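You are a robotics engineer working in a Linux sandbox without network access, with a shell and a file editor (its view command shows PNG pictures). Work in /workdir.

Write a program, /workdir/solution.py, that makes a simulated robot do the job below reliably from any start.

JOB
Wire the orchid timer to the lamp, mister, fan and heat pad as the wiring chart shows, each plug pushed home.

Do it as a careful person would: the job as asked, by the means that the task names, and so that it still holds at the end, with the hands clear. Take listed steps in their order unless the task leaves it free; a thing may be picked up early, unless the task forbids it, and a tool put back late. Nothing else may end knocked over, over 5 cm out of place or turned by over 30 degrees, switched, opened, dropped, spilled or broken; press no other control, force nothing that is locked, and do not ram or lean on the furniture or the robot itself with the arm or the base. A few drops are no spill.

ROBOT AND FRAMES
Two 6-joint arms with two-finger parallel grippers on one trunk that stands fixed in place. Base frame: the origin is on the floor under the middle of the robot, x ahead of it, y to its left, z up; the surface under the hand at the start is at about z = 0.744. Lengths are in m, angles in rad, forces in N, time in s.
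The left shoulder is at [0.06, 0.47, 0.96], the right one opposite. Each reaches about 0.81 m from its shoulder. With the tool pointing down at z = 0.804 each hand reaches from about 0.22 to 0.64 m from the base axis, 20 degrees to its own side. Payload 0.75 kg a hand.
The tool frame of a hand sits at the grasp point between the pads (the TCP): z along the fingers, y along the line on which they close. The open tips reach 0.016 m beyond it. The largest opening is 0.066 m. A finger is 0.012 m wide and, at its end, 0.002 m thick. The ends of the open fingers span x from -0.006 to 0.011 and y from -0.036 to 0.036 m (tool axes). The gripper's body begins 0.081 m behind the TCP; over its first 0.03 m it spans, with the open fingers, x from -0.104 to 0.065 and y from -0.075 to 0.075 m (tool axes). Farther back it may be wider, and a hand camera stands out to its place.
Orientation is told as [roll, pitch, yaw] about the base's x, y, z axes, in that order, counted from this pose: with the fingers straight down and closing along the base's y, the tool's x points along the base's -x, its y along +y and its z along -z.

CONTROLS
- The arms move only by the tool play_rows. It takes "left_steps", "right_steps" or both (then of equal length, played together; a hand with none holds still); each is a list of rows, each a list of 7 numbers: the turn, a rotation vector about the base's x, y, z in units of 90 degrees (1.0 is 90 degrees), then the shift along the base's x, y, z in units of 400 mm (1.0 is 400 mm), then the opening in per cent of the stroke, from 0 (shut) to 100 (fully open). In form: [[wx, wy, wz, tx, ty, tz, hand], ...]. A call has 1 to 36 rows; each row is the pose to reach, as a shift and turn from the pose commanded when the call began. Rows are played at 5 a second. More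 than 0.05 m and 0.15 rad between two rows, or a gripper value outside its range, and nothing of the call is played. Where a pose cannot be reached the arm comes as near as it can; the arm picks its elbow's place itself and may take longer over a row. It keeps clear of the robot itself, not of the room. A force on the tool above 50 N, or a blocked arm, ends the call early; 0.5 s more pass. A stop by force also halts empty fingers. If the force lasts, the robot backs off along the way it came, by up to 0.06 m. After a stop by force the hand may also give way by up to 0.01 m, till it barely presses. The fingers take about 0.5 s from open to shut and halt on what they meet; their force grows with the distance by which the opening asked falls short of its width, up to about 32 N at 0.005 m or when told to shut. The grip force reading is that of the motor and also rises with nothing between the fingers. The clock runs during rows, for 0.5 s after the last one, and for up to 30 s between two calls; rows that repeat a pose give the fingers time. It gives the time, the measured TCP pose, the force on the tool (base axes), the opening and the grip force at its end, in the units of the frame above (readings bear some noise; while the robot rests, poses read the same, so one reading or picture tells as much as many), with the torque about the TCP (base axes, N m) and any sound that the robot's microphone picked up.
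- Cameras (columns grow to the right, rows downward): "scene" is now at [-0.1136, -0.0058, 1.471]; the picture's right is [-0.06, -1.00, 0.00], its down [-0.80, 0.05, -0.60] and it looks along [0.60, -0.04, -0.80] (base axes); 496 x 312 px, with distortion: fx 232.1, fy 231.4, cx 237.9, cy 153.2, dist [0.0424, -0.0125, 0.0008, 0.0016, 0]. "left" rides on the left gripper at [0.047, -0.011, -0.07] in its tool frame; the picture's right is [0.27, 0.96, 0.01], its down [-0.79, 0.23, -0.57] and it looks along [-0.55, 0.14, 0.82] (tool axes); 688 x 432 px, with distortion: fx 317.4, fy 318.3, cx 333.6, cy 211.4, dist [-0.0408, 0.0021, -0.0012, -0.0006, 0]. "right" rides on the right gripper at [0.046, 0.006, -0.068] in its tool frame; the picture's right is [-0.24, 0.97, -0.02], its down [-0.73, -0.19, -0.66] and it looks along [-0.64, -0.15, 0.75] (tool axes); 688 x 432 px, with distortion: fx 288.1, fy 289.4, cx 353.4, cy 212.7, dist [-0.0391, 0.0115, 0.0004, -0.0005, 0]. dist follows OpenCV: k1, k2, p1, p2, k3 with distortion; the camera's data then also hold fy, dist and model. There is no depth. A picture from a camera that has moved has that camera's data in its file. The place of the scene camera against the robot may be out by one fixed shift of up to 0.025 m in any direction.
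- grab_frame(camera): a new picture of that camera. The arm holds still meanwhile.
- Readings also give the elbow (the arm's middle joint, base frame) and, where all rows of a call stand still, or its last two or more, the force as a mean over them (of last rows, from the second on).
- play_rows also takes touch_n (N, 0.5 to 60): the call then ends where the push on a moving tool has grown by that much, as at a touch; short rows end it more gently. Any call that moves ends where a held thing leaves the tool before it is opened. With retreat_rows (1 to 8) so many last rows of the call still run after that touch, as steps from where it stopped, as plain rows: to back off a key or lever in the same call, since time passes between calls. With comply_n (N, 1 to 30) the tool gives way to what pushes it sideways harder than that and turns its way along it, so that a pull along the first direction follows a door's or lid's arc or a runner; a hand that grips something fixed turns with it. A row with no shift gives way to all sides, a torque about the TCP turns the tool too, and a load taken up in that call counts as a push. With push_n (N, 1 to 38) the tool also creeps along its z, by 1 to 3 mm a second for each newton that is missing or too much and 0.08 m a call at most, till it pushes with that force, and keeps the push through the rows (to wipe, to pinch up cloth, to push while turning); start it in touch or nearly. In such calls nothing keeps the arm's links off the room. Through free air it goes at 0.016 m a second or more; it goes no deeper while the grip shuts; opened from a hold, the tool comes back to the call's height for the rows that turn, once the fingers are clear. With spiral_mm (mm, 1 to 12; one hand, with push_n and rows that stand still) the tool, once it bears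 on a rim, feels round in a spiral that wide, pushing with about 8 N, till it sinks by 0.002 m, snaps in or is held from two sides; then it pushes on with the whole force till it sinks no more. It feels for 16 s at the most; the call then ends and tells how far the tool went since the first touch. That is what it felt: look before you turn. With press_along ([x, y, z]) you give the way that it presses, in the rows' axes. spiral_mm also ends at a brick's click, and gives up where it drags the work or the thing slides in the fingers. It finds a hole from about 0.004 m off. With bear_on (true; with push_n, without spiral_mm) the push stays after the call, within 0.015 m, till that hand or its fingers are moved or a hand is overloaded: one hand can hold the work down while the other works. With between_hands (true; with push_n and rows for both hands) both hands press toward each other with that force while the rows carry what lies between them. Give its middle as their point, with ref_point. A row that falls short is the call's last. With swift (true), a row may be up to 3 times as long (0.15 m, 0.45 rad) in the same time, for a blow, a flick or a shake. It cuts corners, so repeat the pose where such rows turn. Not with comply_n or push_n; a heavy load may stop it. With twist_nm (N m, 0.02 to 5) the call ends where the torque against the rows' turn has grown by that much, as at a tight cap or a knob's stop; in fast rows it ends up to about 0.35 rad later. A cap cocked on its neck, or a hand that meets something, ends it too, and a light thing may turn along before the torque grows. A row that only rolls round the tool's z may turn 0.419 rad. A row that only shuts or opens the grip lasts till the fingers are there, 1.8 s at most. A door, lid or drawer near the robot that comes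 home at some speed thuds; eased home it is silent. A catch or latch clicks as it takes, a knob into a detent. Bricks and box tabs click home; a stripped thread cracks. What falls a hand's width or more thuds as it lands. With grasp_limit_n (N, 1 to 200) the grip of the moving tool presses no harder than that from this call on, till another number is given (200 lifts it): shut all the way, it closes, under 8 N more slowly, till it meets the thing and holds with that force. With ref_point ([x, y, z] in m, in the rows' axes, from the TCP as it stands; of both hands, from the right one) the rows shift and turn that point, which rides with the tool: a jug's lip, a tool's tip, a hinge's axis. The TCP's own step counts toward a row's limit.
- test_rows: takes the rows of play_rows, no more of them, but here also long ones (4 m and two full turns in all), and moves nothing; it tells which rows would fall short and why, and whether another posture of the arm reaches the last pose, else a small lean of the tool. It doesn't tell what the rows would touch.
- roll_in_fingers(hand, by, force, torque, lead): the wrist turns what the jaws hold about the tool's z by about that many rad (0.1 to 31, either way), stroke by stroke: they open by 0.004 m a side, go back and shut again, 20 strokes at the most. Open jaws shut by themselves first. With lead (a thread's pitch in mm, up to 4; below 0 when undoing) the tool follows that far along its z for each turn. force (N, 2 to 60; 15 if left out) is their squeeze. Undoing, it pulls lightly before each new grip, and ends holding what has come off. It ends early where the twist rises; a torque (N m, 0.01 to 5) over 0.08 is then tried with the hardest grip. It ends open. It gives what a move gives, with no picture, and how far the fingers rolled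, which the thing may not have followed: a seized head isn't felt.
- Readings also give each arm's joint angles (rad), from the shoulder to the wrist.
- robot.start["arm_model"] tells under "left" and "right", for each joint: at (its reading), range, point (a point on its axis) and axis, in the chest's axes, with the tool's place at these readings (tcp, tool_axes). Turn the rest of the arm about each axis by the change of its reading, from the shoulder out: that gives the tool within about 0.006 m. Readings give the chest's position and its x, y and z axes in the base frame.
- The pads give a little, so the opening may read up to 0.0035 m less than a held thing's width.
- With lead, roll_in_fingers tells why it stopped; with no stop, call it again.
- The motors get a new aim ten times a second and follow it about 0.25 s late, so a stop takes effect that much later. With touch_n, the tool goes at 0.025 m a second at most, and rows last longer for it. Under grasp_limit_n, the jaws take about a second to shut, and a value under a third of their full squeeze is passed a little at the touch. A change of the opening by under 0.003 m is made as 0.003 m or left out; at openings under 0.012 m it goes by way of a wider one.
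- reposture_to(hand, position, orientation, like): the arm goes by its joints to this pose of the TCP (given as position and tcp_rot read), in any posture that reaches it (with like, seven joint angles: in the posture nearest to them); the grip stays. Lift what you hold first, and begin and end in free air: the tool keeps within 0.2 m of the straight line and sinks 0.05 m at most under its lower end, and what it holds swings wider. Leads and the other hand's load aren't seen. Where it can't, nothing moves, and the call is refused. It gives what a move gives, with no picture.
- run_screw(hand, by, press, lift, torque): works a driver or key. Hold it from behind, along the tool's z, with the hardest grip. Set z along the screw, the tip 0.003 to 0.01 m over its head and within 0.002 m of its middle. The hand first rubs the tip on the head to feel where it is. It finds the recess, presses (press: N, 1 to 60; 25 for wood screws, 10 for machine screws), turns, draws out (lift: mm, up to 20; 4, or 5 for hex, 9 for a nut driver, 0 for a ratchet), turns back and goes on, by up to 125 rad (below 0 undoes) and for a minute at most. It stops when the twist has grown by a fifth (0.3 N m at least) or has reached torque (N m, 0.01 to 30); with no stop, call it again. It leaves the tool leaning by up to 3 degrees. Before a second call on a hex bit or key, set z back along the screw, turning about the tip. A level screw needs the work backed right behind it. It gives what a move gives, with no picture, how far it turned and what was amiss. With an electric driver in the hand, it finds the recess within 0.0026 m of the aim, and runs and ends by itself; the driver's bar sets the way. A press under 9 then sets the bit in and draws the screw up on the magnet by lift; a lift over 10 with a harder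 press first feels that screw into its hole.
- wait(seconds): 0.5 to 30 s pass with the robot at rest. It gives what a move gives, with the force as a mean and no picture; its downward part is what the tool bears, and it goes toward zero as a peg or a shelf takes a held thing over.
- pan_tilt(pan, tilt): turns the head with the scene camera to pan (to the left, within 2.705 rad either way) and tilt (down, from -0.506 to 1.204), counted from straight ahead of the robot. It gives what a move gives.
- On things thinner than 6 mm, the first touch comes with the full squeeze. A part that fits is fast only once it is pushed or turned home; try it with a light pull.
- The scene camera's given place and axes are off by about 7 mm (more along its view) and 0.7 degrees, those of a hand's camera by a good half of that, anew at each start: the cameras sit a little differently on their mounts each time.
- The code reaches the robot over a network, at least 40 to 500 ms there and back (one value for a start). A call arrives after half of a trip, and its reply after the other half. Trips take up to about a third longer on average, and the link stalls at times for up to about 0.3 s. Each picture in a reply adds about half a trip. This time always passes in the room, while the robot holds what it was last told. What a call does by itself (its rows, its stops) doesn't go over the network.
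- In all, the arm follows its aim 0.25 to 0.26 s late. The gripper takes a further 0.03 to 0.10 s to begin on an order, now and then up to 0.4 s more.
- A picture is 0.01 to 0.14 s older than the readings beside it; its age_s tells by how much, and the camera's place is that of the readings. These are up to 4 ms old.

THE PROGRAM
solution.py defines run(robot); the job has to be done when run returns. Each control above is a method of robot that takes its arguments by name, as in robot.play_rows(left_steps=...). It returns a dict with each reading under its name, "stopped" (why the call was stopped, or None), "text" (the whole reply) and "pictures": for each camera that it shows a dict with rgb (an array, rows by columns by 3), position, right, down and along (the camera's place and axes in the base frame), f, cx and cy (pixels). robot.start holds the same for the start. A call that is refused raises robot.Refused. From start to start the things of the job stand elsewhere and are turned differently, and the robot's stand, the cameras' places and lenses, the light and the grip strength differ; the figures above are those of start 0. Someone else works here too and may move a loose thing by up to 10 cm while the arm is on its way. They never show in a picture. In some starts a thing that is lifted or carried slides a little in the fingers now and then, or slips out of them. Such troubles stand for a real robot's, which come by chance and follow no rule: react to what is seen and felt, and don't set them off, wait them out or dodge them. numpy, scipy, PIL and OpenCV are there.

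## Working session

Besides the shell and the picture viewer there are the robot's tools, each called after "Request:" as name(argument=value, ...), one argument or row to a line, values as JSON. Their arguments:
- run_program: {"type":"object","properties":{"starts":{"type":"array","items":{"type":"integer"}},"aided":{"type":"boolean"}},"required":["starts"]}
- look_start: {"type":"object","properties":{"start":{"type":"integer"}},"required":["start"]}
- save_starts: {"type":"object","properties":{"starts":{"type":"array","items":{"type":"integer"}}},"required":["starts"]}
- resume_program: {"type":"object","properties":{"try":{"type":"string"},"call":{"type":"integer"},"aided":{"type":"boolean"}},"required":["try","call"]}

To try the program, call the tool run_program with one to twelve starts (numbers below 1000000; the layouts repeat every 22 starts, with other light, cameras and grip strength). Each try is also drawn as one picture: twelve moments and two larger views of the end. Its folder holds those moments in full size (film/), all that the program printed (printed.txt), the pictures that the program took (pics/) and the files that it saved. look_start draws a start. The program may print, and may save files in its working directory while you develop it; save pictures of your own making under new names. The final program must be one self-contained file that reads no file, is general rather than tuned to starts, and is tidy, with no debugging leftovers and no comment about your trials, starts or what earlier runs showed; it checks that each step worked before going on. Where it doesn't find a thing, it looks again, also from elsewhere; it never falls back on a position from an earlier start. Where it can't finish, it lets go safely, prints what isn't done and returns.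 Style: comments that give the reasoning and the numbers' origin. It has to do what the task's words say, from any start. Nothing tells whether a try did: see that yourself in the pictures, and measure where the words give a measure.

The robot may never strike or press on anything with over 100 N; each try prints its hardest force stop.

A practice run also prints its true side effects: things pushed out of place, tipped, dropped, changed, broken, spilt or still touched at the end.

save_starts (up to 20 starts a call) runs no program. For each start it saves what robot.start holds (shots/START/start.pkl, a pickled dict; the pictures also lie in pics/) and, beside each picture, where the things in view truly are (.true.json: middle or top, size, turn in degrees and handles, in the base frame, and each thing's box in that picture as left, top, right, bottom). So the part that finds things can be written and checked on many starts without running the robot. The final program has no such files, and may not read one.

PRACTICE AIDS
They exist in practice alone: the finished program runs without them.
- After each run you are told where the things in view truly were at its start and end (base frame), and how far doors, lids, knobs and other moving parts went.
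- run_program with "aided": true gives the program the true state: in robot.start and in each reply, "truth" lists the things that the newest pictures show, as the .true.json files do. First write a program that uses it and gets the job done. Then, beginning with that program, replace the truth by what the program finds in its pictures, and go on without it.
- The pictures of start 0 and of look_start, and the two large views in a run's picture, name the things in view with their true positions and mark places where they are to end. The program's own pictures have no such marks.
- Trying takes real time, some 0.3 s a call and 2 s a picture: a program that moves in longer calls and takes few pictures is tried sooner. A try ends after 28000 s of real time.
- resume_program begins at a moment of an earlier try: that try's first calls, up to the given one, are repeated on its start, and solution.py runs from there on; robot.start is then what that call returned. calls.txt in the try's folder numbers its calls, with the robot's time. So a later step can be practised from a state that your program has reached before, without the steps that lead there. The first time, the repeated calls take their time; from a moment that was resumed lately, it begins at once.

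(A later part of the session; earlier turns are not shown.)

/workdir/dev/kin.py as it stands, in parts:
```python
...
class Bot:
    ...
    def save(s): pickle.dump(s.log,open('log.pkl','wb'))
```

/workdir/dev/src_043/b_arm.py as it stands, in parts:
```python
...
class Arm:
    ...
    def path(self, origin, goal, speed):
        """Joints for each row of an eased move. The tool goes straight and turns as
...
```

Request:
run_program(
  starts=[126,128,129,130,110,111],
)

```text
start 126: the program ran to its end; ended at 977 s after 531 calls; force stops 0; side effects: none; picture: runs/043_start126/film.png
truly, at the start (base frame, m): black lead middle [0.311, 0.165, 0.751]; barrel plug middle [0.445, 0.215, 0.754], turned 100.0 degrees; barrel plug middle [0.398, 0.159, 0.754], turned 123.0 degrees; black lead middle [0.331, 0.091, 0.749]; barrel plug middle [0.453, 0.124, 0.754], turned 109.0 degrees; barrel plug middle [0.44, 0.048, 0.754], turned 91.0 degrees; black lead middle [0.311, -0.153, 0.749]; barrel plug middle [0.331, -0.019, 0.754], turned 169.0 degrees; barrel plug middle [0.422, -0.102, 0.754], turned 146.0 degrees; black lead middle [0.368, -0.249, 0.749]; barrel plug middle [0.479, -0.192, 0.754], turned 93.0 degrees; barrel plug middle [0.479, -0.32, 0.754], turned 49.0 degrees; perch middle [0.322, 0.338, 0.767], turned -79.0 degrees; perch middle [0.311, 0.395, 0.767], turned -79.0 degrees; perch block middle [0.32, 0.426, 0.758], turned -79.0 degrees; perch middle [0.3, 0.452, 0.767], turned -79.0 degrees
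truly, at the end (base frame, m): black lead middle [0.404, 0.13, 0.768]; barrel plug middle [0.477, 0.289, 0.781], turned 95.0 degrees; barrel plug middle [0.501, -0.011, 0.782], turned 96.0 degrees; black lead middle [0.38, 0.087, 0.761]; barrel plug middle [0.488, 0.155, 0.782], turned 95.0 degrees; barrel plug middle [0.498, 0.029, 0.782], turned 94.0 degrees; black lead middle [0.399, -0.157, 0.763]; barrel plug middle [0.507, -0.088, 0.782], turned 95.0 degrees; barrel plug middle [0.517, -0.214, 0.782], turned 95.0 degrees; black lead middle [0.431, -0.207, 0.762]; barrel plug middle [0.504, -0.05, 0.782], turned 96.0 degrees; barrel plug middle [0.528, -0.348, 0.782], turned 93.0 degrees; perch middle [0.3, 0.452, 0.767], turned -79.0 degrees; perch middle [0.289, 0.509, 0.767], turned -79.0 degrees; perch middle [0.311, 0.395, 0.767], turned -79.0 degrees; perch block middle [0.32, 0.426, 0.758], turned -79.0 degrees
All eight plugs are home, as the chart shows.

start 128: the program ran to its end; ended at 860 s after 453 calls; force stops 0; side effects: none; picture: runs/043_start128/film.png
truly, at the start (base frame, m): black lead middle [0.294, 0.258, 0.737]; barrel plug middle [0.384, 0.376, 0.741], turned 121.0 degrees; barrel plug middle [0.419, 0.204, 0.741], turned 101.0 degrees; black lead middle [0.34, 0.133, 0.737]; barrel plug middle [0.459, 0.178, 0.741], turned 94.0 degrees; barrel plug middle [0.447, 0.068, 0.741], turned 55.0 degrees; black lead middle [0.293, -0.072, 0.738]; barrel plug middle [0.414, -0.087, 0.741], turned 101.0 degrees; barrel plug middle [0.396, -0.063, 0.741], turned 98.0 degrees; black lead middle [0.294, -0.144, 0.737]; barrel plug middle [0.398, -0.133, 0.741], turned 45.0 degrees; barrel plug middle [0.39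, -0.242, 0.741], turned 30.0 degrees; perch middle [0.315, 0.467, 0.754], turned -76.0 degrees
truly, at the end (base frame, m): black lead middle [0.394, 0.166, 0.755]; barrel plug middle [0.483, 0.316, 0.769], turned 92.0 degrees; barrel plug middle [0.479, 0.017, 0.769], turned 88.0 degrees; black lead middle [0.368, 0.11, 0.748]; barrel plug middle [0.481, 0.182, 0.769], turned 90.0 degrees; barrel plug middle [0.479, 0.056, 0.769], turned 89.0 degrees; black lead middle [0.365, -0.12, 0.749]; barrel plug middle [0.478, -0.062, 0.769], turned 89.0 degrees; barrel plug middle [0.477, -0.188, 0.769], turned 89.0 degrees; black lead middle [0.391, -0.174, 0.751]; barrel plug middle [0.477, -0.023, 0.769], turned 90.0 degrees; barrel plug middle [0.476, -0.322, 0.769], turned 88.0 degrees; perch middle [0.315, 0.467, 0.754], turned -76.0 degrees; perch middle [0.301, 0.524, 0.754], turned -76.0 degrees; perch middle [0.287, 0.58, 0.754], turned -76.0 degrees; perch block middle [0.308, 0.556, 0.745], turned -76.0 degrees
All eight plugs are home, as the chart shows.

start 129: the program ran to its end; ended at 927 s after 498 calls; force stops 0; side effects: none; picture: runs/043_start129/film.png
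truly, at the start (base frame, m): black lead middle [0.35, 0.074, 0.734]; barrel plug middle [0.409, 0.164, 0.739], turned 113.0 degrees; barrel plug middle [0.484, 0.108, 0.739], turned 128.0 degrees; black lead middle [0.332, -0.113, 0.734]; barrel plug middle [0.415, -0.048, 0.739], turned 127.0 degrees; barrel plug middle [0.454, -0.076, 0.739], turned 126.0 degrees; black lead middle [0.327, -0.172, 0.736]; barrel plug middle [0.451, -0.133, 0.739], turned 82.0 degrees; barrel plug middle [0.423, -0.172, 0.739], turned 131.0 degrees; black lead middle [0.339, -0.323, 0.734]; barrel plug middle [0.464, -0.27, 0.739], turned 85.0 degrees; barrel plug middle [0.431, -0.437, 0.739], turned 60.0 degrees; perch middle [0.396, 0.355, 0.753], turned -119.0 degrees; wiring chart middle [0.785, -0.153, 0.854], turned -98.0 degrees; perch middle [0.425, 0.408, 0.753], turned -119.0 degrees
truly, at the end (base frame, m): black lead middle [0.416, 0.022, 0.747]; barrel plug middle [0.537, 0.069, 0.767], turned 82.0 degrees; barrel plug middle [0.52, -0.056, 0.767], turned 82.0 degrees; black lead middle [0.384, -0.212, 0.748]; barrel plug middle [0.504, -0.172, 0.767], turned 81.0 degrees; barrel plug middle [0.485, -0.297, 0.767], turned 81.0 degrees; black lead middle [0.452, 0.063, 0.749]; barrel plug middle [0.558, 0.202, 0.767], turned 84.0 degrees; barrel plug middle [0.514, -0.095, 0.767], turned 82.0 degrees; black lead middle [0.405, -0.27, 0.748]; barrel plug middle [0.51, -0.134, 0.767], turned 81.0 degrees; barrel plug middle [0.468, -0.431, 0.767], turned 81.0 degrees; perch middle [0.396, 0.355, 0.753], turned -119.0 degrees; perch middle [0.425, 0.408, 0.753], turned -119.0 degrees; perch middle [0.454, 0.461, 0.753], turned -119.0 degrees; perch block middle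 [0.453, 0.427, 0.743], turned -119.0 degrees
All eight plugs are home, as the chart shows.

start 130: the program ran to its end; ended at 933 s after 424 calls; force stops 0; side effects: none; picture: runs/043_start130/film.png
truly, at the start (base frame, m): black lead middle [0.276, 0.297, 0.746]; barrel plug middle [0.386, 0.262, 0.75], turned 39.0 degrees; barrel plug middle [0.311, 0.158, 0.75], turned 22.0 degrees; black lead middle [0.308, 0.166, 0.747]; barrel plug middle [0.446, 0.151, 0.75], turned 74.0 degrees; barrel plug middle [0.379, 0.133, 0.75], turned 105.0 degrees; black lead middle [0.285, 0.031, 0.746]; barrel plug middle [0.422, 0.08, 0.75], turned 100.0 degrees; barrel plug middle [0.374, -0.043, 0.75], turned 90.0 degrees; black lead middle [0.343, -0.249, 0.746]; barrel plug middle [0.443, -0.163, 0.75], turned 109.0 degrees; barrel plug middle [0.462, -0.273, 0.75], turned 124.0 degrees; perch middle [0.272, 0.396, 0.764], turned -105.0 degrees; perch middle [0.288, 0.455, 0.764], turned -105.0 degrees; ant moat middle [0.485, 0.408, 0.752], turned 124.0 degrees; wiring chart middle [0.737, 0.009, 0.882], turned -91.0 degrees
truly, at the end (base frame, m): black lead middle [0.373, 0.158, 0.765]; barrel plug middle [0.456, 0.311, 0.778], turned 92.0 degrees; barrel plug middle [0.463, 0.011, 0.778], turned 91.0 degrees; black lead middle [0.349, 0.113, 0.757]; barrel plug middle [0.458, 0.177, 0.778], turned 92.0 degrees; barrel plug middle [0.462, 0.05, 0.778], turned 91.0 degrees; black lead middle [0.383, -0.18, 0.766]; barrel plug middle [0.464, -0.028, 0.778], turned 92.0 degrees; barrel plug middle [0.474, -0.328, 0.778], turned 91.0 degrees; black lead middle [0.354, -0.126, 0.758]; barrel plug middle [0.465, -0.067, 0.778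], turned 92.0 degrees; barrel plug middle [0.469, -0.193, 0.778], turned 91.0 degrees; perch middle [0.288, 0.455, 0.764], turned -105.0 degrees; perch middle [0.272, 0.396, 0.764], turned -105.0 degrees; perch middle [0.303, 0.513, 0.764], turned -105.0 degrees; perch block middle [0.31, 0.48, 0.754], turned -105.0 degrees
All eight plugs are home, as the chart shows.

start 110: the program ran to its end; ended at 1042 s after 480 calls; force stops 0; side effects: none; picture: runs/043_start110/film.png
truly, at the start (base frame, m): black lead middle [0.332, 0.163, 0.747]; barrel plug middle [0.449, 0.223, 0.751], turned 134.0 degrees; barrel plug middle [0.422, 0.157, 0.751], turned 140.0 degrees; black lead middle [0.36, 0.05, 0.747]; barrel plug middle [0.476, 0.041, 0.751], turned 35.0 degrees; barrel plug middle [0.415, -0.078, 0.751], turned 21.0 degrees; black lead middle [0.344, -0.231, 0.747]; barrel plug middle [0.466, -0.181, 0.751], turned 100.0 degrees; barrel plug middle [0.445, -0.315, 0.751], turned 56.0 degrees; black lead middle [0.257, -0.412, 0.747]; barrel plug middle [0.282, -0.289, 0.751], turned 135.0 degrees; barrel plug middle [0.408, -0.4, 0.751], turned 100.0 degrees; perch middle [0.488, 0.286, 0.763], turned -70.0 degrees
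truly, at the end (base frame, m): black lead middle [0.431, 0.049, 0.763]; barrel plug middle [0.532, 0.186, 0.779], turned 84.0 degrees; barrel plug middle [0.497, -0.112, 0.78], turned 83.0 degrees; black lead middle [0.399, -0.023, 0.758]; barrel plug middle [0.515, 0.052, 0.779], turned 84.0 degrees; barrel plug middle [0.502, -0.074, 0.779], turned 84.0 degrees; black lead middle [0.369, -0.244, 0.759]; barrel plug middle [0.488, -0.189, 0.779], turned 84.0 degrees; barrel plug middle [0.475, -0.315, 0.779], turned 83.0 degrees; black lead middle [0.392, -0.291, 0.766]; barrel plug middle [0.493, -0.151, 0.779], turned 83.0 degrees; barrel plug middle [0.461, -0.45, 0.779], turned 83.0 degrees; perch middle [0.432, 0.44, 0.763], turned -70.0 degrees; perch middle [0.45, 0.388, 0.763], turned -70.0 degrees; perch middle [0.469, 0.337, 0.763], turned -70.0 degrees; perch block middle [0.473, 0.368, 0.754], turned -70.0 degrees
All eight plugs are home, as the chart shows.

start 111: the program ran to its end; ended at 1105 s after 491 calls; force stops 0; side effects: none; picture: runs/043_start111/film.png
truly, at the start (base frame, m): black lead middle [0.308, 0.165, 0.74]; barrel plug middle [0.379, 0.254, 0.742], turned 124.0 degrees; barrel plug middle [0.435, 0.185, 0.742], turned 98.0 degrees; black lead middle [0.36, 0.115, 0.741]; barrel plug middle [0.448, 0.222, 0.742], turned 124.0 degrees; barrel plug middle [0.483, 0.092, 0.742], turned 105.0 degrees; black lead middle [0.315, -0.094, 0.738]; barrel plug middle [0.397, -0.022, 0.742], turned 123.0 degrees; barrel plug middle [0.437, -0.06, 0.742], turned 119.0 degrees; black lead middle [0.407, -0.13, 0.741]; barrel plug middle [0.528, -0.199, 0.742], turned 50.0 degrees; barrel plug middle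 [0.447, -0.222, 0.742], turned 57.0 degrees
truly, at the end (base frame, m): black lead middle [0.417, 0.174, 0.754]; barrel plug middle [0.481, 0.334, 0.769], turned 100.0 degrees; barrel plug middle [0.518, 0.035, 0.769], turned 98.0 degrees; black lead middle [0.393, 0.123, 0.75]; barrel plug middle [0.496, 0.201, 0.769], turned 96.0 degrees; barrel plug middle [0.513, 0.072, 0.769], turned 97.0 degrees; black lead middle [0.425, -0.11, 0.752]; barrel plug middle [0.529, -0.038, 0.769], turned 97.0 degrees; barrel plug middle [0.546, -0.166, 0.77], turned 97.0 degrees; black lead middle [0.462, -0.162, 0.751]; barrel plug middle [0.524, -0.002, 0.77], turned 99.0 degrees; barrel plug middle [0.566, -0.299, 0.77], turned 96.0 degrees; perch middle [0.36, 0.474, 0.754], turned -71.0 degrees; perch middle [0.343, 0.524, 0.754], turned -71.0 degrees; perch middle [0.377, 0.424, 0.754], turned -71.0 degrees; perch block middle [0.364, 0.503, 0.745], turned -71.0 degrees
All eight plugs are home, as the chart shows.
```

View /workdir/runs/043_start111/film.png

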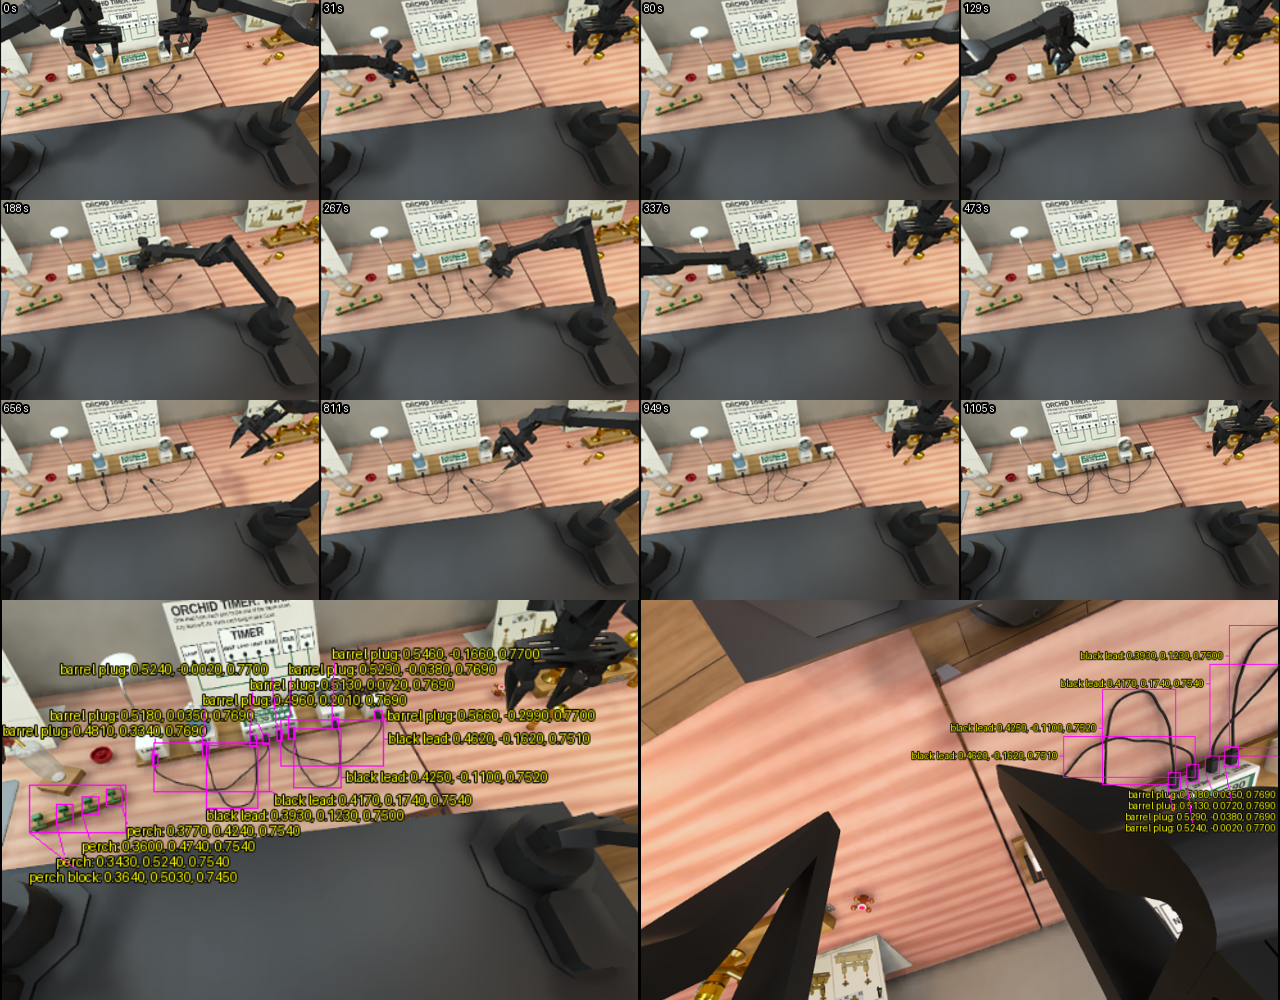

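Request:
run_program(
  starts=[112,113,114,115,116,117],
)

```text
start 112: the program ran to its end; ended at 737 s after 419 calls; force stops 0; side effects: none; picture: runs/044_start112/film.png
truly, at the start (base frame, m): black lead middle [0.307, 0.118, 0.736]; barrel plug middle [0.265, 0.235, 0.74], turned 177.0 degrees; barrel plug middle [0.387, 0.227, 0.74], turned 152.0 degrees; black lead middle [0.291, -0.066, 0.737]; barrel plug middle [0.369, 0.002, 0.74], turned 103.0 degrees; barrel plug middle [0.434, -0.124, 0.74], turned 69.0 degrees; black lead middle [0.339, -0.078, 0.736]; barrel plug middle [0.462, -0.085, 0.74], turned 68.0 degrees; barrel plug middle [0.432, -0.159, 0.74], turned 68.0 degrees; black lead middle [0.379, -0.193, 0.736]; barrel plug middle [0.508, -0.206, 0.74], turned 69.0 degrees; barrel plug middle [0.459, -0.277, 0.74], turned 55.0 degrees; perch middle [0.286, 0.378, 0.752], turned -101.0 degrees; perch middle [0.297, 0.431, 0.752], turned -101.0 degrees; ant moat middle [0.416, 0.417, 0.743], turned 68.0 degrees; perch block middle [0.315, 0.454, 0.743], turned -101.0 degrees
truly, at the end (base frame, m): black lead middle [0.374, 0.093, 0.749]; barrel plug middle [0.479, 0.167, 0.768], turned 98.0 degrees; barrel plug middle [0.494, 0.041, 0.768], turned 96.0 degrees; black lead middle [0.397, 0.145, 0.754]; barrel plug middle [0.464, 0.302, 0.768], turned 98.0 degrees; barrel plug middle [0.5, 0.003, 0.768], turned 96.0 degrees; black lead middle [0.404, -0.152, 0.75]; barrel plug middle [0.508, -0.073, 0.768], turned 97.0 degrees; barrel plug middle [0.525, -0.2, 0.768], turned 97.0 degrees; black lead middle [0.44, -0.195, 0.749]; barrel plug middle [0.505, -0.035, 0.768], turned 98.0 degrees; barrel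 plug middle [0.543, -0.333, 0.768], turned 97.0 degrees; perch middle [0.297, 0.431, 0.752], turned -101.0 degrees; perch middle [0.307, 0.483, 0.752], turned -101.0 degrees; perch middle [0.286, 0.378, 0.752], turned -101.0 degrees; perch block middle [0.315, 0.454, 0.743], turned -101.0 degrees
All eight plugs are home, as the chart shows.

start 113: the program ran to its end; ended at 834 s after 457 calls; force stops 0; side effects: none; picture: runs/044_start113/film.png
truly, at the start (base frame, m): black lead middle [0.35, 0.408, 0.74]; barrel plug middle [0.371, 0.555, 0.745], turned 162.0 degrees; barrel plug middle [0.449, 0.454, 0.745], turned 161.0 degrees; black lead middle [0.312, 0.198, 0.74]; barrel plug middle [0.399, 0.28, 0.745], turned 107.0 degrees; barrel plug middle [0.436, 0.203, 0.745], turned 134.0 degrees; black lead middle [0.304, 0.051, 0.74]; barrel plug middle [0.425, 0.076, 0.745], turned 92.0 degrees; barrel plug middle [0.415, 0.043, 0.745], turned 96.0 degrees; black lead middle [0.421, -0.156, 0.74]; barrel plug middle [0.54, -0.115, 0.745], turned 91.0 degrees; barrel plug middle [0.534, -0.217, 0.745], turned 72.0 degrees; perch middle [0.221, 0.531, 0.757], turned -102.0 degrees; ant moat middle [0.405, 0.572, 0.747], turned 112.0 degrees; perch middle [0.233, 0.584, 0.757], turned -102.0 degrees; nectar bottle middle [0.419, 0.676, 0.822], turned 84.0 degrees
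truly, at the end (base frame, m): black lead middle [0.397, 0.31, 0.76]; barrel plug middle [0.448, 0.476, 0.773], turned 104.0 degrees; barrel plug middle [0.515, 0.184, 0.773], turned 102.0 degrees; black lead middle [0.38, 0.265, 0.752]; barrel plug middle [0.477, 0.345, 0.773], turned 104.0 degrees; barrel plug middle [0.506, 0.223, 0.773], turned 103.0 degrees; black lead middle [0.436, 0.02, 0.753]; barrel plug middle [0.533, 0.107, 0.773], turned 103.0 degrees; barrel plug middle [0.56, -0.016, 0.773], turned 105.0 degrees; black lead middle [0.472, -0.02, 0.761]; barrel plug middle [0.524, 0.146, 0.773], turned 104.0 degrees; barrel plug middle [0.591, -0.146, 0.773], turned 102.0 degrees; perch middle [0.221, 0.531, 0.757], turned -102.0 degrees; perch middle [0.233, 0.584, 0.757], turned -102.0 degrees; perch block middle [0.252, 0.608, 0.748], turned -102.0 degrees; perch middle [0.245, 0.637, 0.757], turned -102.0 degrees
All eight plugs are home, as the chart shows.

start 114: the program ran to its end; ended at 716 s after 410 calls; force stops 0; side effects: none; picture: runs/044_start114/film.png
truly, at the start (base frame, m): black lead middle [0.391, 0.191, 0.733]; barrel plug middle [0.514, 0.166, 0.736], turned 58.0 degrees; barrel plug middle [0.473, 0.111, 0.736], turned 68.0 degrees; black lead middle [0.32, -0.034, 0.734]; barrel plug middle [0.389, 0.068, 0.736], turned 121.0 degrees; barrel plug middle [0.46, -0.047, 0.736], turned 98.0 degrees; black lead middle [0.361, -0.03, 0.733]; barrel plug middle [0.486, 0.024, 0.736], turned 95.0 degrees; barrel plug middle [0.449, -0.14, 0.736], turned 53.0 degrees; black lead middle [0.281, -0.366, 0.733]; barrel plug middle [0.326, -0.257, 0.736], turned 157.0 degrees; barrel plug middle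 [0.408, -0.333, 0.736], turned 124.0 degrees; perch middle [0.365, 0.363, 0.751], turned -112.0 degrees; perch middle [0.386, 0.418, 0.751], turned -112.0 degrees; perch block middle [0.411, 0.439, 0.741], turned -112.0 degrees; perch middle [0.408, 0.472, 0.751], turned -112.0 degrees
truly, at the end (base frame, m): black lead middle [0.416, 0.034, 0.746]; barrel plug middle [0.537, 0.085, 0.764], turned 82.0 degrees; barrel plug middle [0.517, -0.043, 0.765], turned 83.0 degrees; black lead middle [0.457, 0.067, 0.754]; barrel plug middle [0.56, 0.218, 0.765], turned 83.0 degrees; barrel plug middle [0.512, -0.08, 0.764], turned 83.0 degrees; black lead middle [0.421, -0.149, 0.748]; barrel plug middle [0.501, -0.152, 0.764], turned 78.0 degrees; barrel plug middle [0.481, -0.28, 0.764], turned 79.0 degrees; black lead middle [0.403, -0.251, 0.747]; barrel plug middle [0.507, -0.116, 0.764], turned 82.0 degrees; barrel plug middle [0.464, -0.414, 0.764], turned 80.0 degrees; perch middle [0.386, 0.418, 0.751], turned -112.0 degrees; perch middle [0.365, 0.363, 0.751], turned -112.0 degrees; perch middle [0.408, 0.472, 0.751], turned -112.0 degrees; perch block middle [0.411, 0.439, 0.741], turned -112.0 degrees
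All eight plugs are home, as the chart shows.

start 115: the program ran to its end; ended at 1163 s after 630 calls; force stops 1, the hardest at 50 N; side effects: none; picture: runs/044_start115/film.png
truly, at the start (base frame, m): black lead middle [0.364, 0.346, 0.75]; barrel plug middle [0.463, 0.442, 0.754], turned 122.0 degrees; barrel plug middle [0.488, 0.285, 0.754], turned 79.0 degrees; black lead middle [0.373, 0.191, 0.75]; barrel plug middle [0.502, 0.166, 0.754], turned 68.0 degrees; barrel plug middle [0.46, 0.144, 0.754], turned 96.0 degrees; black lead middle [0.365, -0.048, 0.75]; barrel plug middle [0.465, 0.025, 0.754], turned 107.0 degrees; barrel plug middle [0.488, -0.052, 0.754], turned 107.0 degrees; black lead middle [0.322, -0.149, 0.751]; barrel plug middle [0.397, -0.029, 0.754], turned 135.0 degrees; barrel plug middle [0.454, -0.185, 0.754], turned 86.0 degrees; perch middle [0.315, 0.485, 0.768], turned -105.0 degrees; perch middle [0.33, 0.542, 0.768], turned -105.0 degrees; perch block middle [0.352, 0.567, 0.758], turned -105.0 degrees; perch middle [0.345, 0.6, 0.768], turned -105.0 degrees
truly, at the end (base frame, m): black lead middle [0.417, 0.281, 0.765]; barrel plug middle [0.488, 0.44, 0.783], turned 96.0 degrees; barrel plug middle [0.516, 0.141, 0.782], turned 95.0 degrees; black lead middle [0.392, 0.234, 0.763]; barrel plug middle [0.499, 0.305, 0.782], turned 96.0 degrees; barrel plug middle [0.512, 0.181, 0.782], turned 96.0 degrees; black lead middle [0.448, -0.056, 0.769]; barrel plug middle [0.52, 0.101, 0.782], turned 96.0 degrees; barrel plug middle [0.549, -0.197, 0.783], turned 95.0 degrees; black lead middle [0.417, -0.01, 0.762]; barrel plug middle [0.524, 0.062, 0.783], turned 95.0 degrees; barrel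 plug middle [0.536, -0.063, 0.783], turned 95.0 degrees; perch middle [0.315, 0.485, 0.768], turned -105.0 degrees; perch middle [0.33, 0.542, 0.768], turned -105.0 degrees; perch block middle [0.352, 0.567, 0.758], turned -105.0 degrees; perch middle [0.345, 0.6, 0.768], turned -105.0 degrees
Looking again: a plug did not snap home.
Looking again: a plug sat too badly in the fingers to reach its port.
Looking again: a plug sat too badly in the fingers to reach its port.
All eight plugs are home, as the chart shows.

start 116: the program ran to its end; ended at 854 s after 500 calls; force stops 0; side effects: none; picture: runs/044_start116/film.png
truly, at the start (base frame, m): black lead middle [0.347, 0.095, 0.749]; barrel plug middle [0.447, 0.09, 0.753], turned 63.0 degrees; barrel plug middle [0.47, 0.056, 0.753], turned 89.0 degrees; black lead middle [0.36, -0.023, 0.749]; barrel plug middle [0.494, -0.011, 0.753], turned 68.0 degrees; barrel plug middle [0.445, -0.083, 0.753], turned 96.0 degrees; black lead middle [0.296, -0.135, 0.749]; barrel plug middle [0.412, -0.152, 0.753], turned 44.0 degrees; barrel plug middle [0.351, -0.267, 0.753], turned 45.0 degrees; black lead middle [0.302, -0.403, 0.749]; barrel plug middle [0.383, -0.304, 0.753], turned 129.0 degrees; barrel plug middle [0.43, -0.406, 0.753], turned 103.0 degrees; perch middle [0.487, 0.328, 0.766], turned -114.0 degrees
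truly, at the end (base frame, m): black lead middle [0.477, 0.02, 0.769]; barrel plug middle [0.599, 0.144, 0.781], turned 76.0 degrees; barrel plug middle [0.522, -0.146, 0.781], turned 75.0 degrees; black lead middle [0.438, -0.022, 0.761]; barrel plug middle [0.563, 0.014, 0.781], turned 76.0 degrees; barrel plug middle [0.531, -0.11, 0.781], turned 75.0 degrees; black lead middle [0.392, -0.308, 0.768]; barrel plug middle [0.511, -0.183, 0.781], turned 76.0 degrees; barrel plug middle [0.438, -0.475, 0.781], turned 75.0 degrees; black lead middle [0.377, -0.256, 0.763]; barrel plug middle [0.47, -0.344, 0.781], turned 75.0 degrees; perch middle [0.487, 0.328, 0.766], turned -114.0 degrees; perch middle [0.51, 0.379, 0.766], turned -114.0 degrees; perch middle [0.532, 0.43, 0.766], turned -114.0 degrees; perch block middle [0.534, 0.398, 0.757], turned -114.0 degrees; perch middle [0.554, 0.481, 0.766], turned -114.0 degrees
All eight plugs are home, as the chart shows.

start 117: the program ran to its end; ended at 895 s after 408 calls; force stops 0; side effects: none; picture: runs/044_start117/film.png
truly, at the start (base frame, m): black lead middle [0.288, 0.262, 0.746]; barrel plug middle [0.423, 0.281, 0.75], turned 79.0 degrees; barrel plug middle [0.378, 0.199, 0.75], turned 86.0 degrees; black lead middle [0.279, 0.08, 0.746]; barrel plug middle [0.398, 0.087, 0.75], turned 84.0 degrees; barrel plug middle [0.391, 0.056, 0.75], turned 91.0 degrees; black lead middle [0.322, -0.156, 0.746]; barrel plug middle [0.456, -0.125, 0.75], turned 90.0 degrees; barrel plug middle [0.412, -0.224, 0.75], turned 64.0 degrees; black lead middle [0.277, -0.325, 0.746]; barrel plug middle [0.387, -0.279, 0.75], turned 110.0 degrees; barrel plug middle [0.397, -0.345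, 0.75], turned 95.0 degrees; perch middle [0.404, 0.397, 0.763], turned -63.0 degrees; ant moat middle [0.521, 0.364, 0.752], turned 110.0 degrees; perch middle [0.379, 0.446, 0.763], turned -63.0 degrees; perch block middle [0.379, 0.477, 0.754], turned -63.0 degrees
truly, at the end (base frame, m): black lead middle [0.404, 0.127, 0.765]; barrel plug middle [0.485, 0.282, 0.778], turned 93.0 degrees; barrel plug middle [0.494, -0.019, 0.778], turned 91.0 degrees; black lead middle [0.378, 0.075, 0.758]; barrel plug middle [0.487, 0.147, 0.778], turned 93.0 degrees; barrel plug middle [0.493, 0.018, 0.778], turned 92.0 degrees; black lead middle [0.387, -0.171, 0.758]; barrel plug middle [0.496, -0.094, 0.778], turned 93.0 degrees; barrel plug middle [0.501, -0.222, 0.778], turned 92.0 degrees; black lead middle [0.418, -0.209, 0.766]; barrel plug middle [0.496, -0.056, 0.778], turned 93.0 degrees; barrel plug middle [0.509, -0.357, 0.778], turned 92.0 degrees; perch middle [0.354, 0.495, 0.763], turned -63.0 degrees; perch middle [0.329, 0.544, 0.763], turned -63.0 degrees; perch middle [0.379, 0.446, 0.763], turned -63.0 degrees; nectar bottle middle [0.456, 0.538, 0.827], turned 99.0 degrees
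All eight plugs are home, as the chart shows.
```

View /workdir/runs/044_start116/film.png

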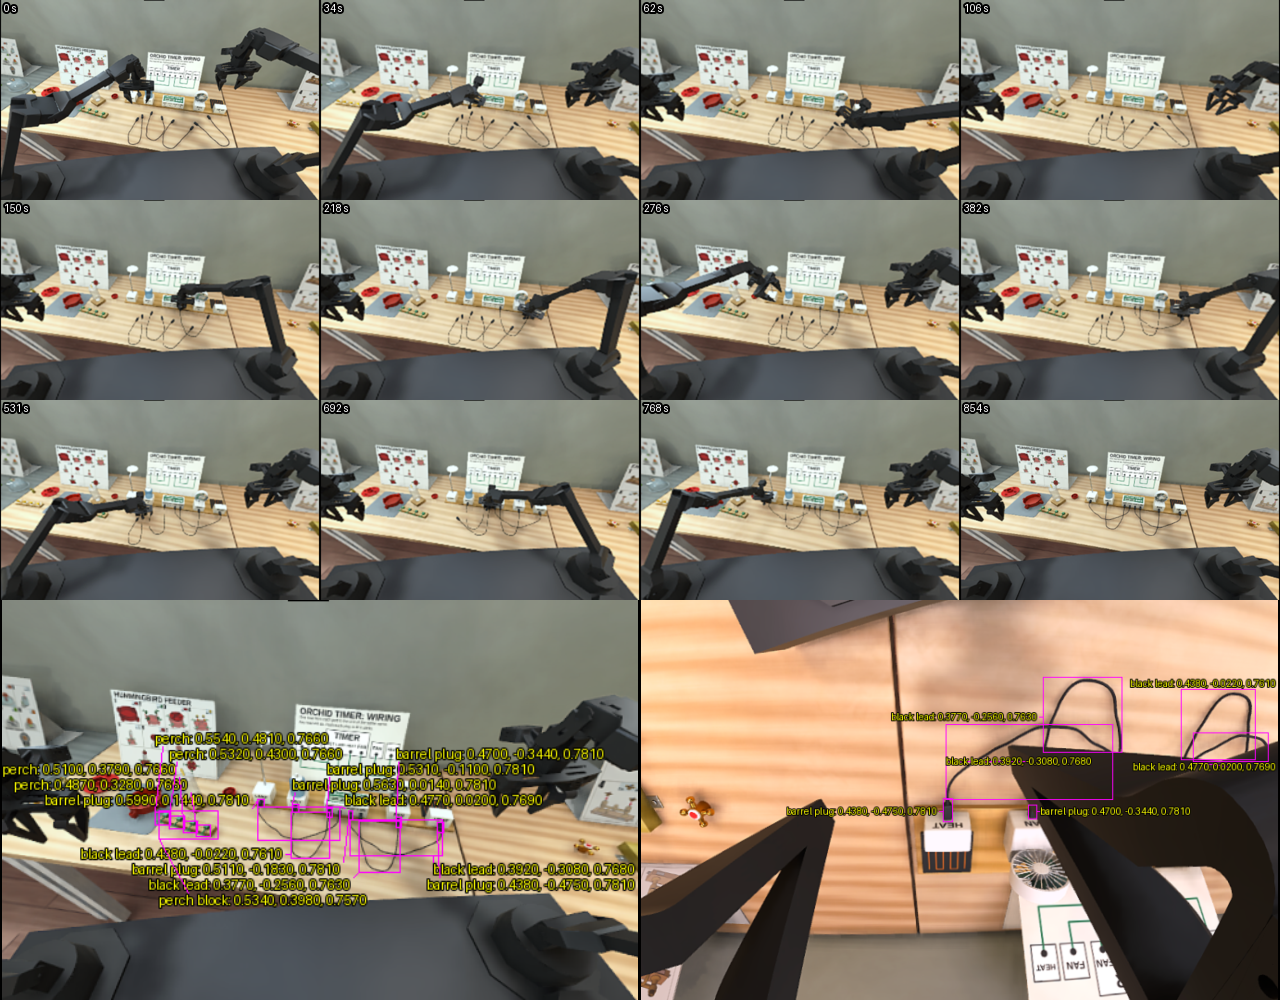

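```bash
cd /workdir && ls runs/044_start116/pics | grep png | tail -16; ls runs/044_start115; grep -n -i "stop\|snap" runs/044_start115/calls.txt | head -30; sed -n 1,3p runs/044_start115/calls.txt | cut -c1-300
```

```text
515_left.png
517_left.png
520_right.png
522_right.png
524_right.png
526_right.png
528_right.png
531_right.png
534_left.png
537_left.png
540_right.png
542_right.png
544_right.png
546_right.png
548_right.png
550_right.png
calls.txt
film
film.png
pics
printed.txt
solution.py
1 2.4 s play_rows
2 3.3 s reposture_to
3 8.2 s play_rows
```

```bash
cd /workdir && python3 - <<'EOF'
from PIL import Image
fs=['540_right','542_right','544_right','546_right']
W=Image.new('RGB',(1376,864))
for i,f in enumerate(fs): W.paste(Image.open(f'runs/044_start116/pics/{f}.png'),(688*(i%2),432*(i//2)))
W.save('view/a.png')
EOF
```

```text
(no output)
```

View /workdir/view/a.png

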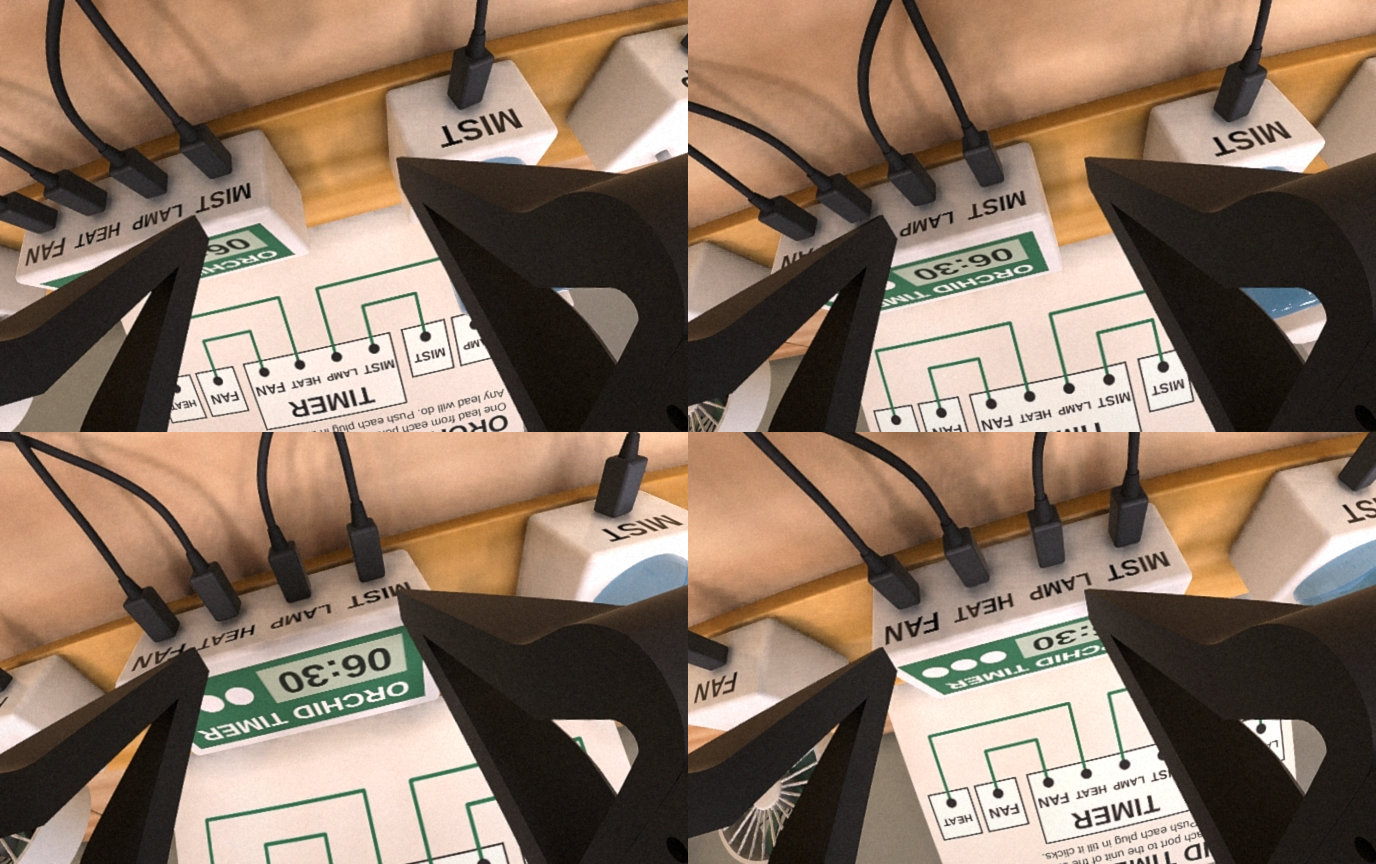

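```bash
cd /workdir && cat > dev/endv.py <<'EOF'
import sys,glob,os
from PIL import Image
runs=sys.argv[1:]
W=Image.new('RGB',(1376,432*len(runs)))
for r,run in enumerate(runs):
    fs=sorted(glob.glob(f'runs/{run}/pics/*.png'),key=lambda f:int(os.path.basename(f).split('_')[0]))
    for i,f in enumerate([fs[-5],fs[-3]]): W.paste(Image.open(f),(688*i,432*r))
W.save('view/a.png')
EOF
python3 dev/endv.py 044_start114 044_start115
```

```text
(no output)
```

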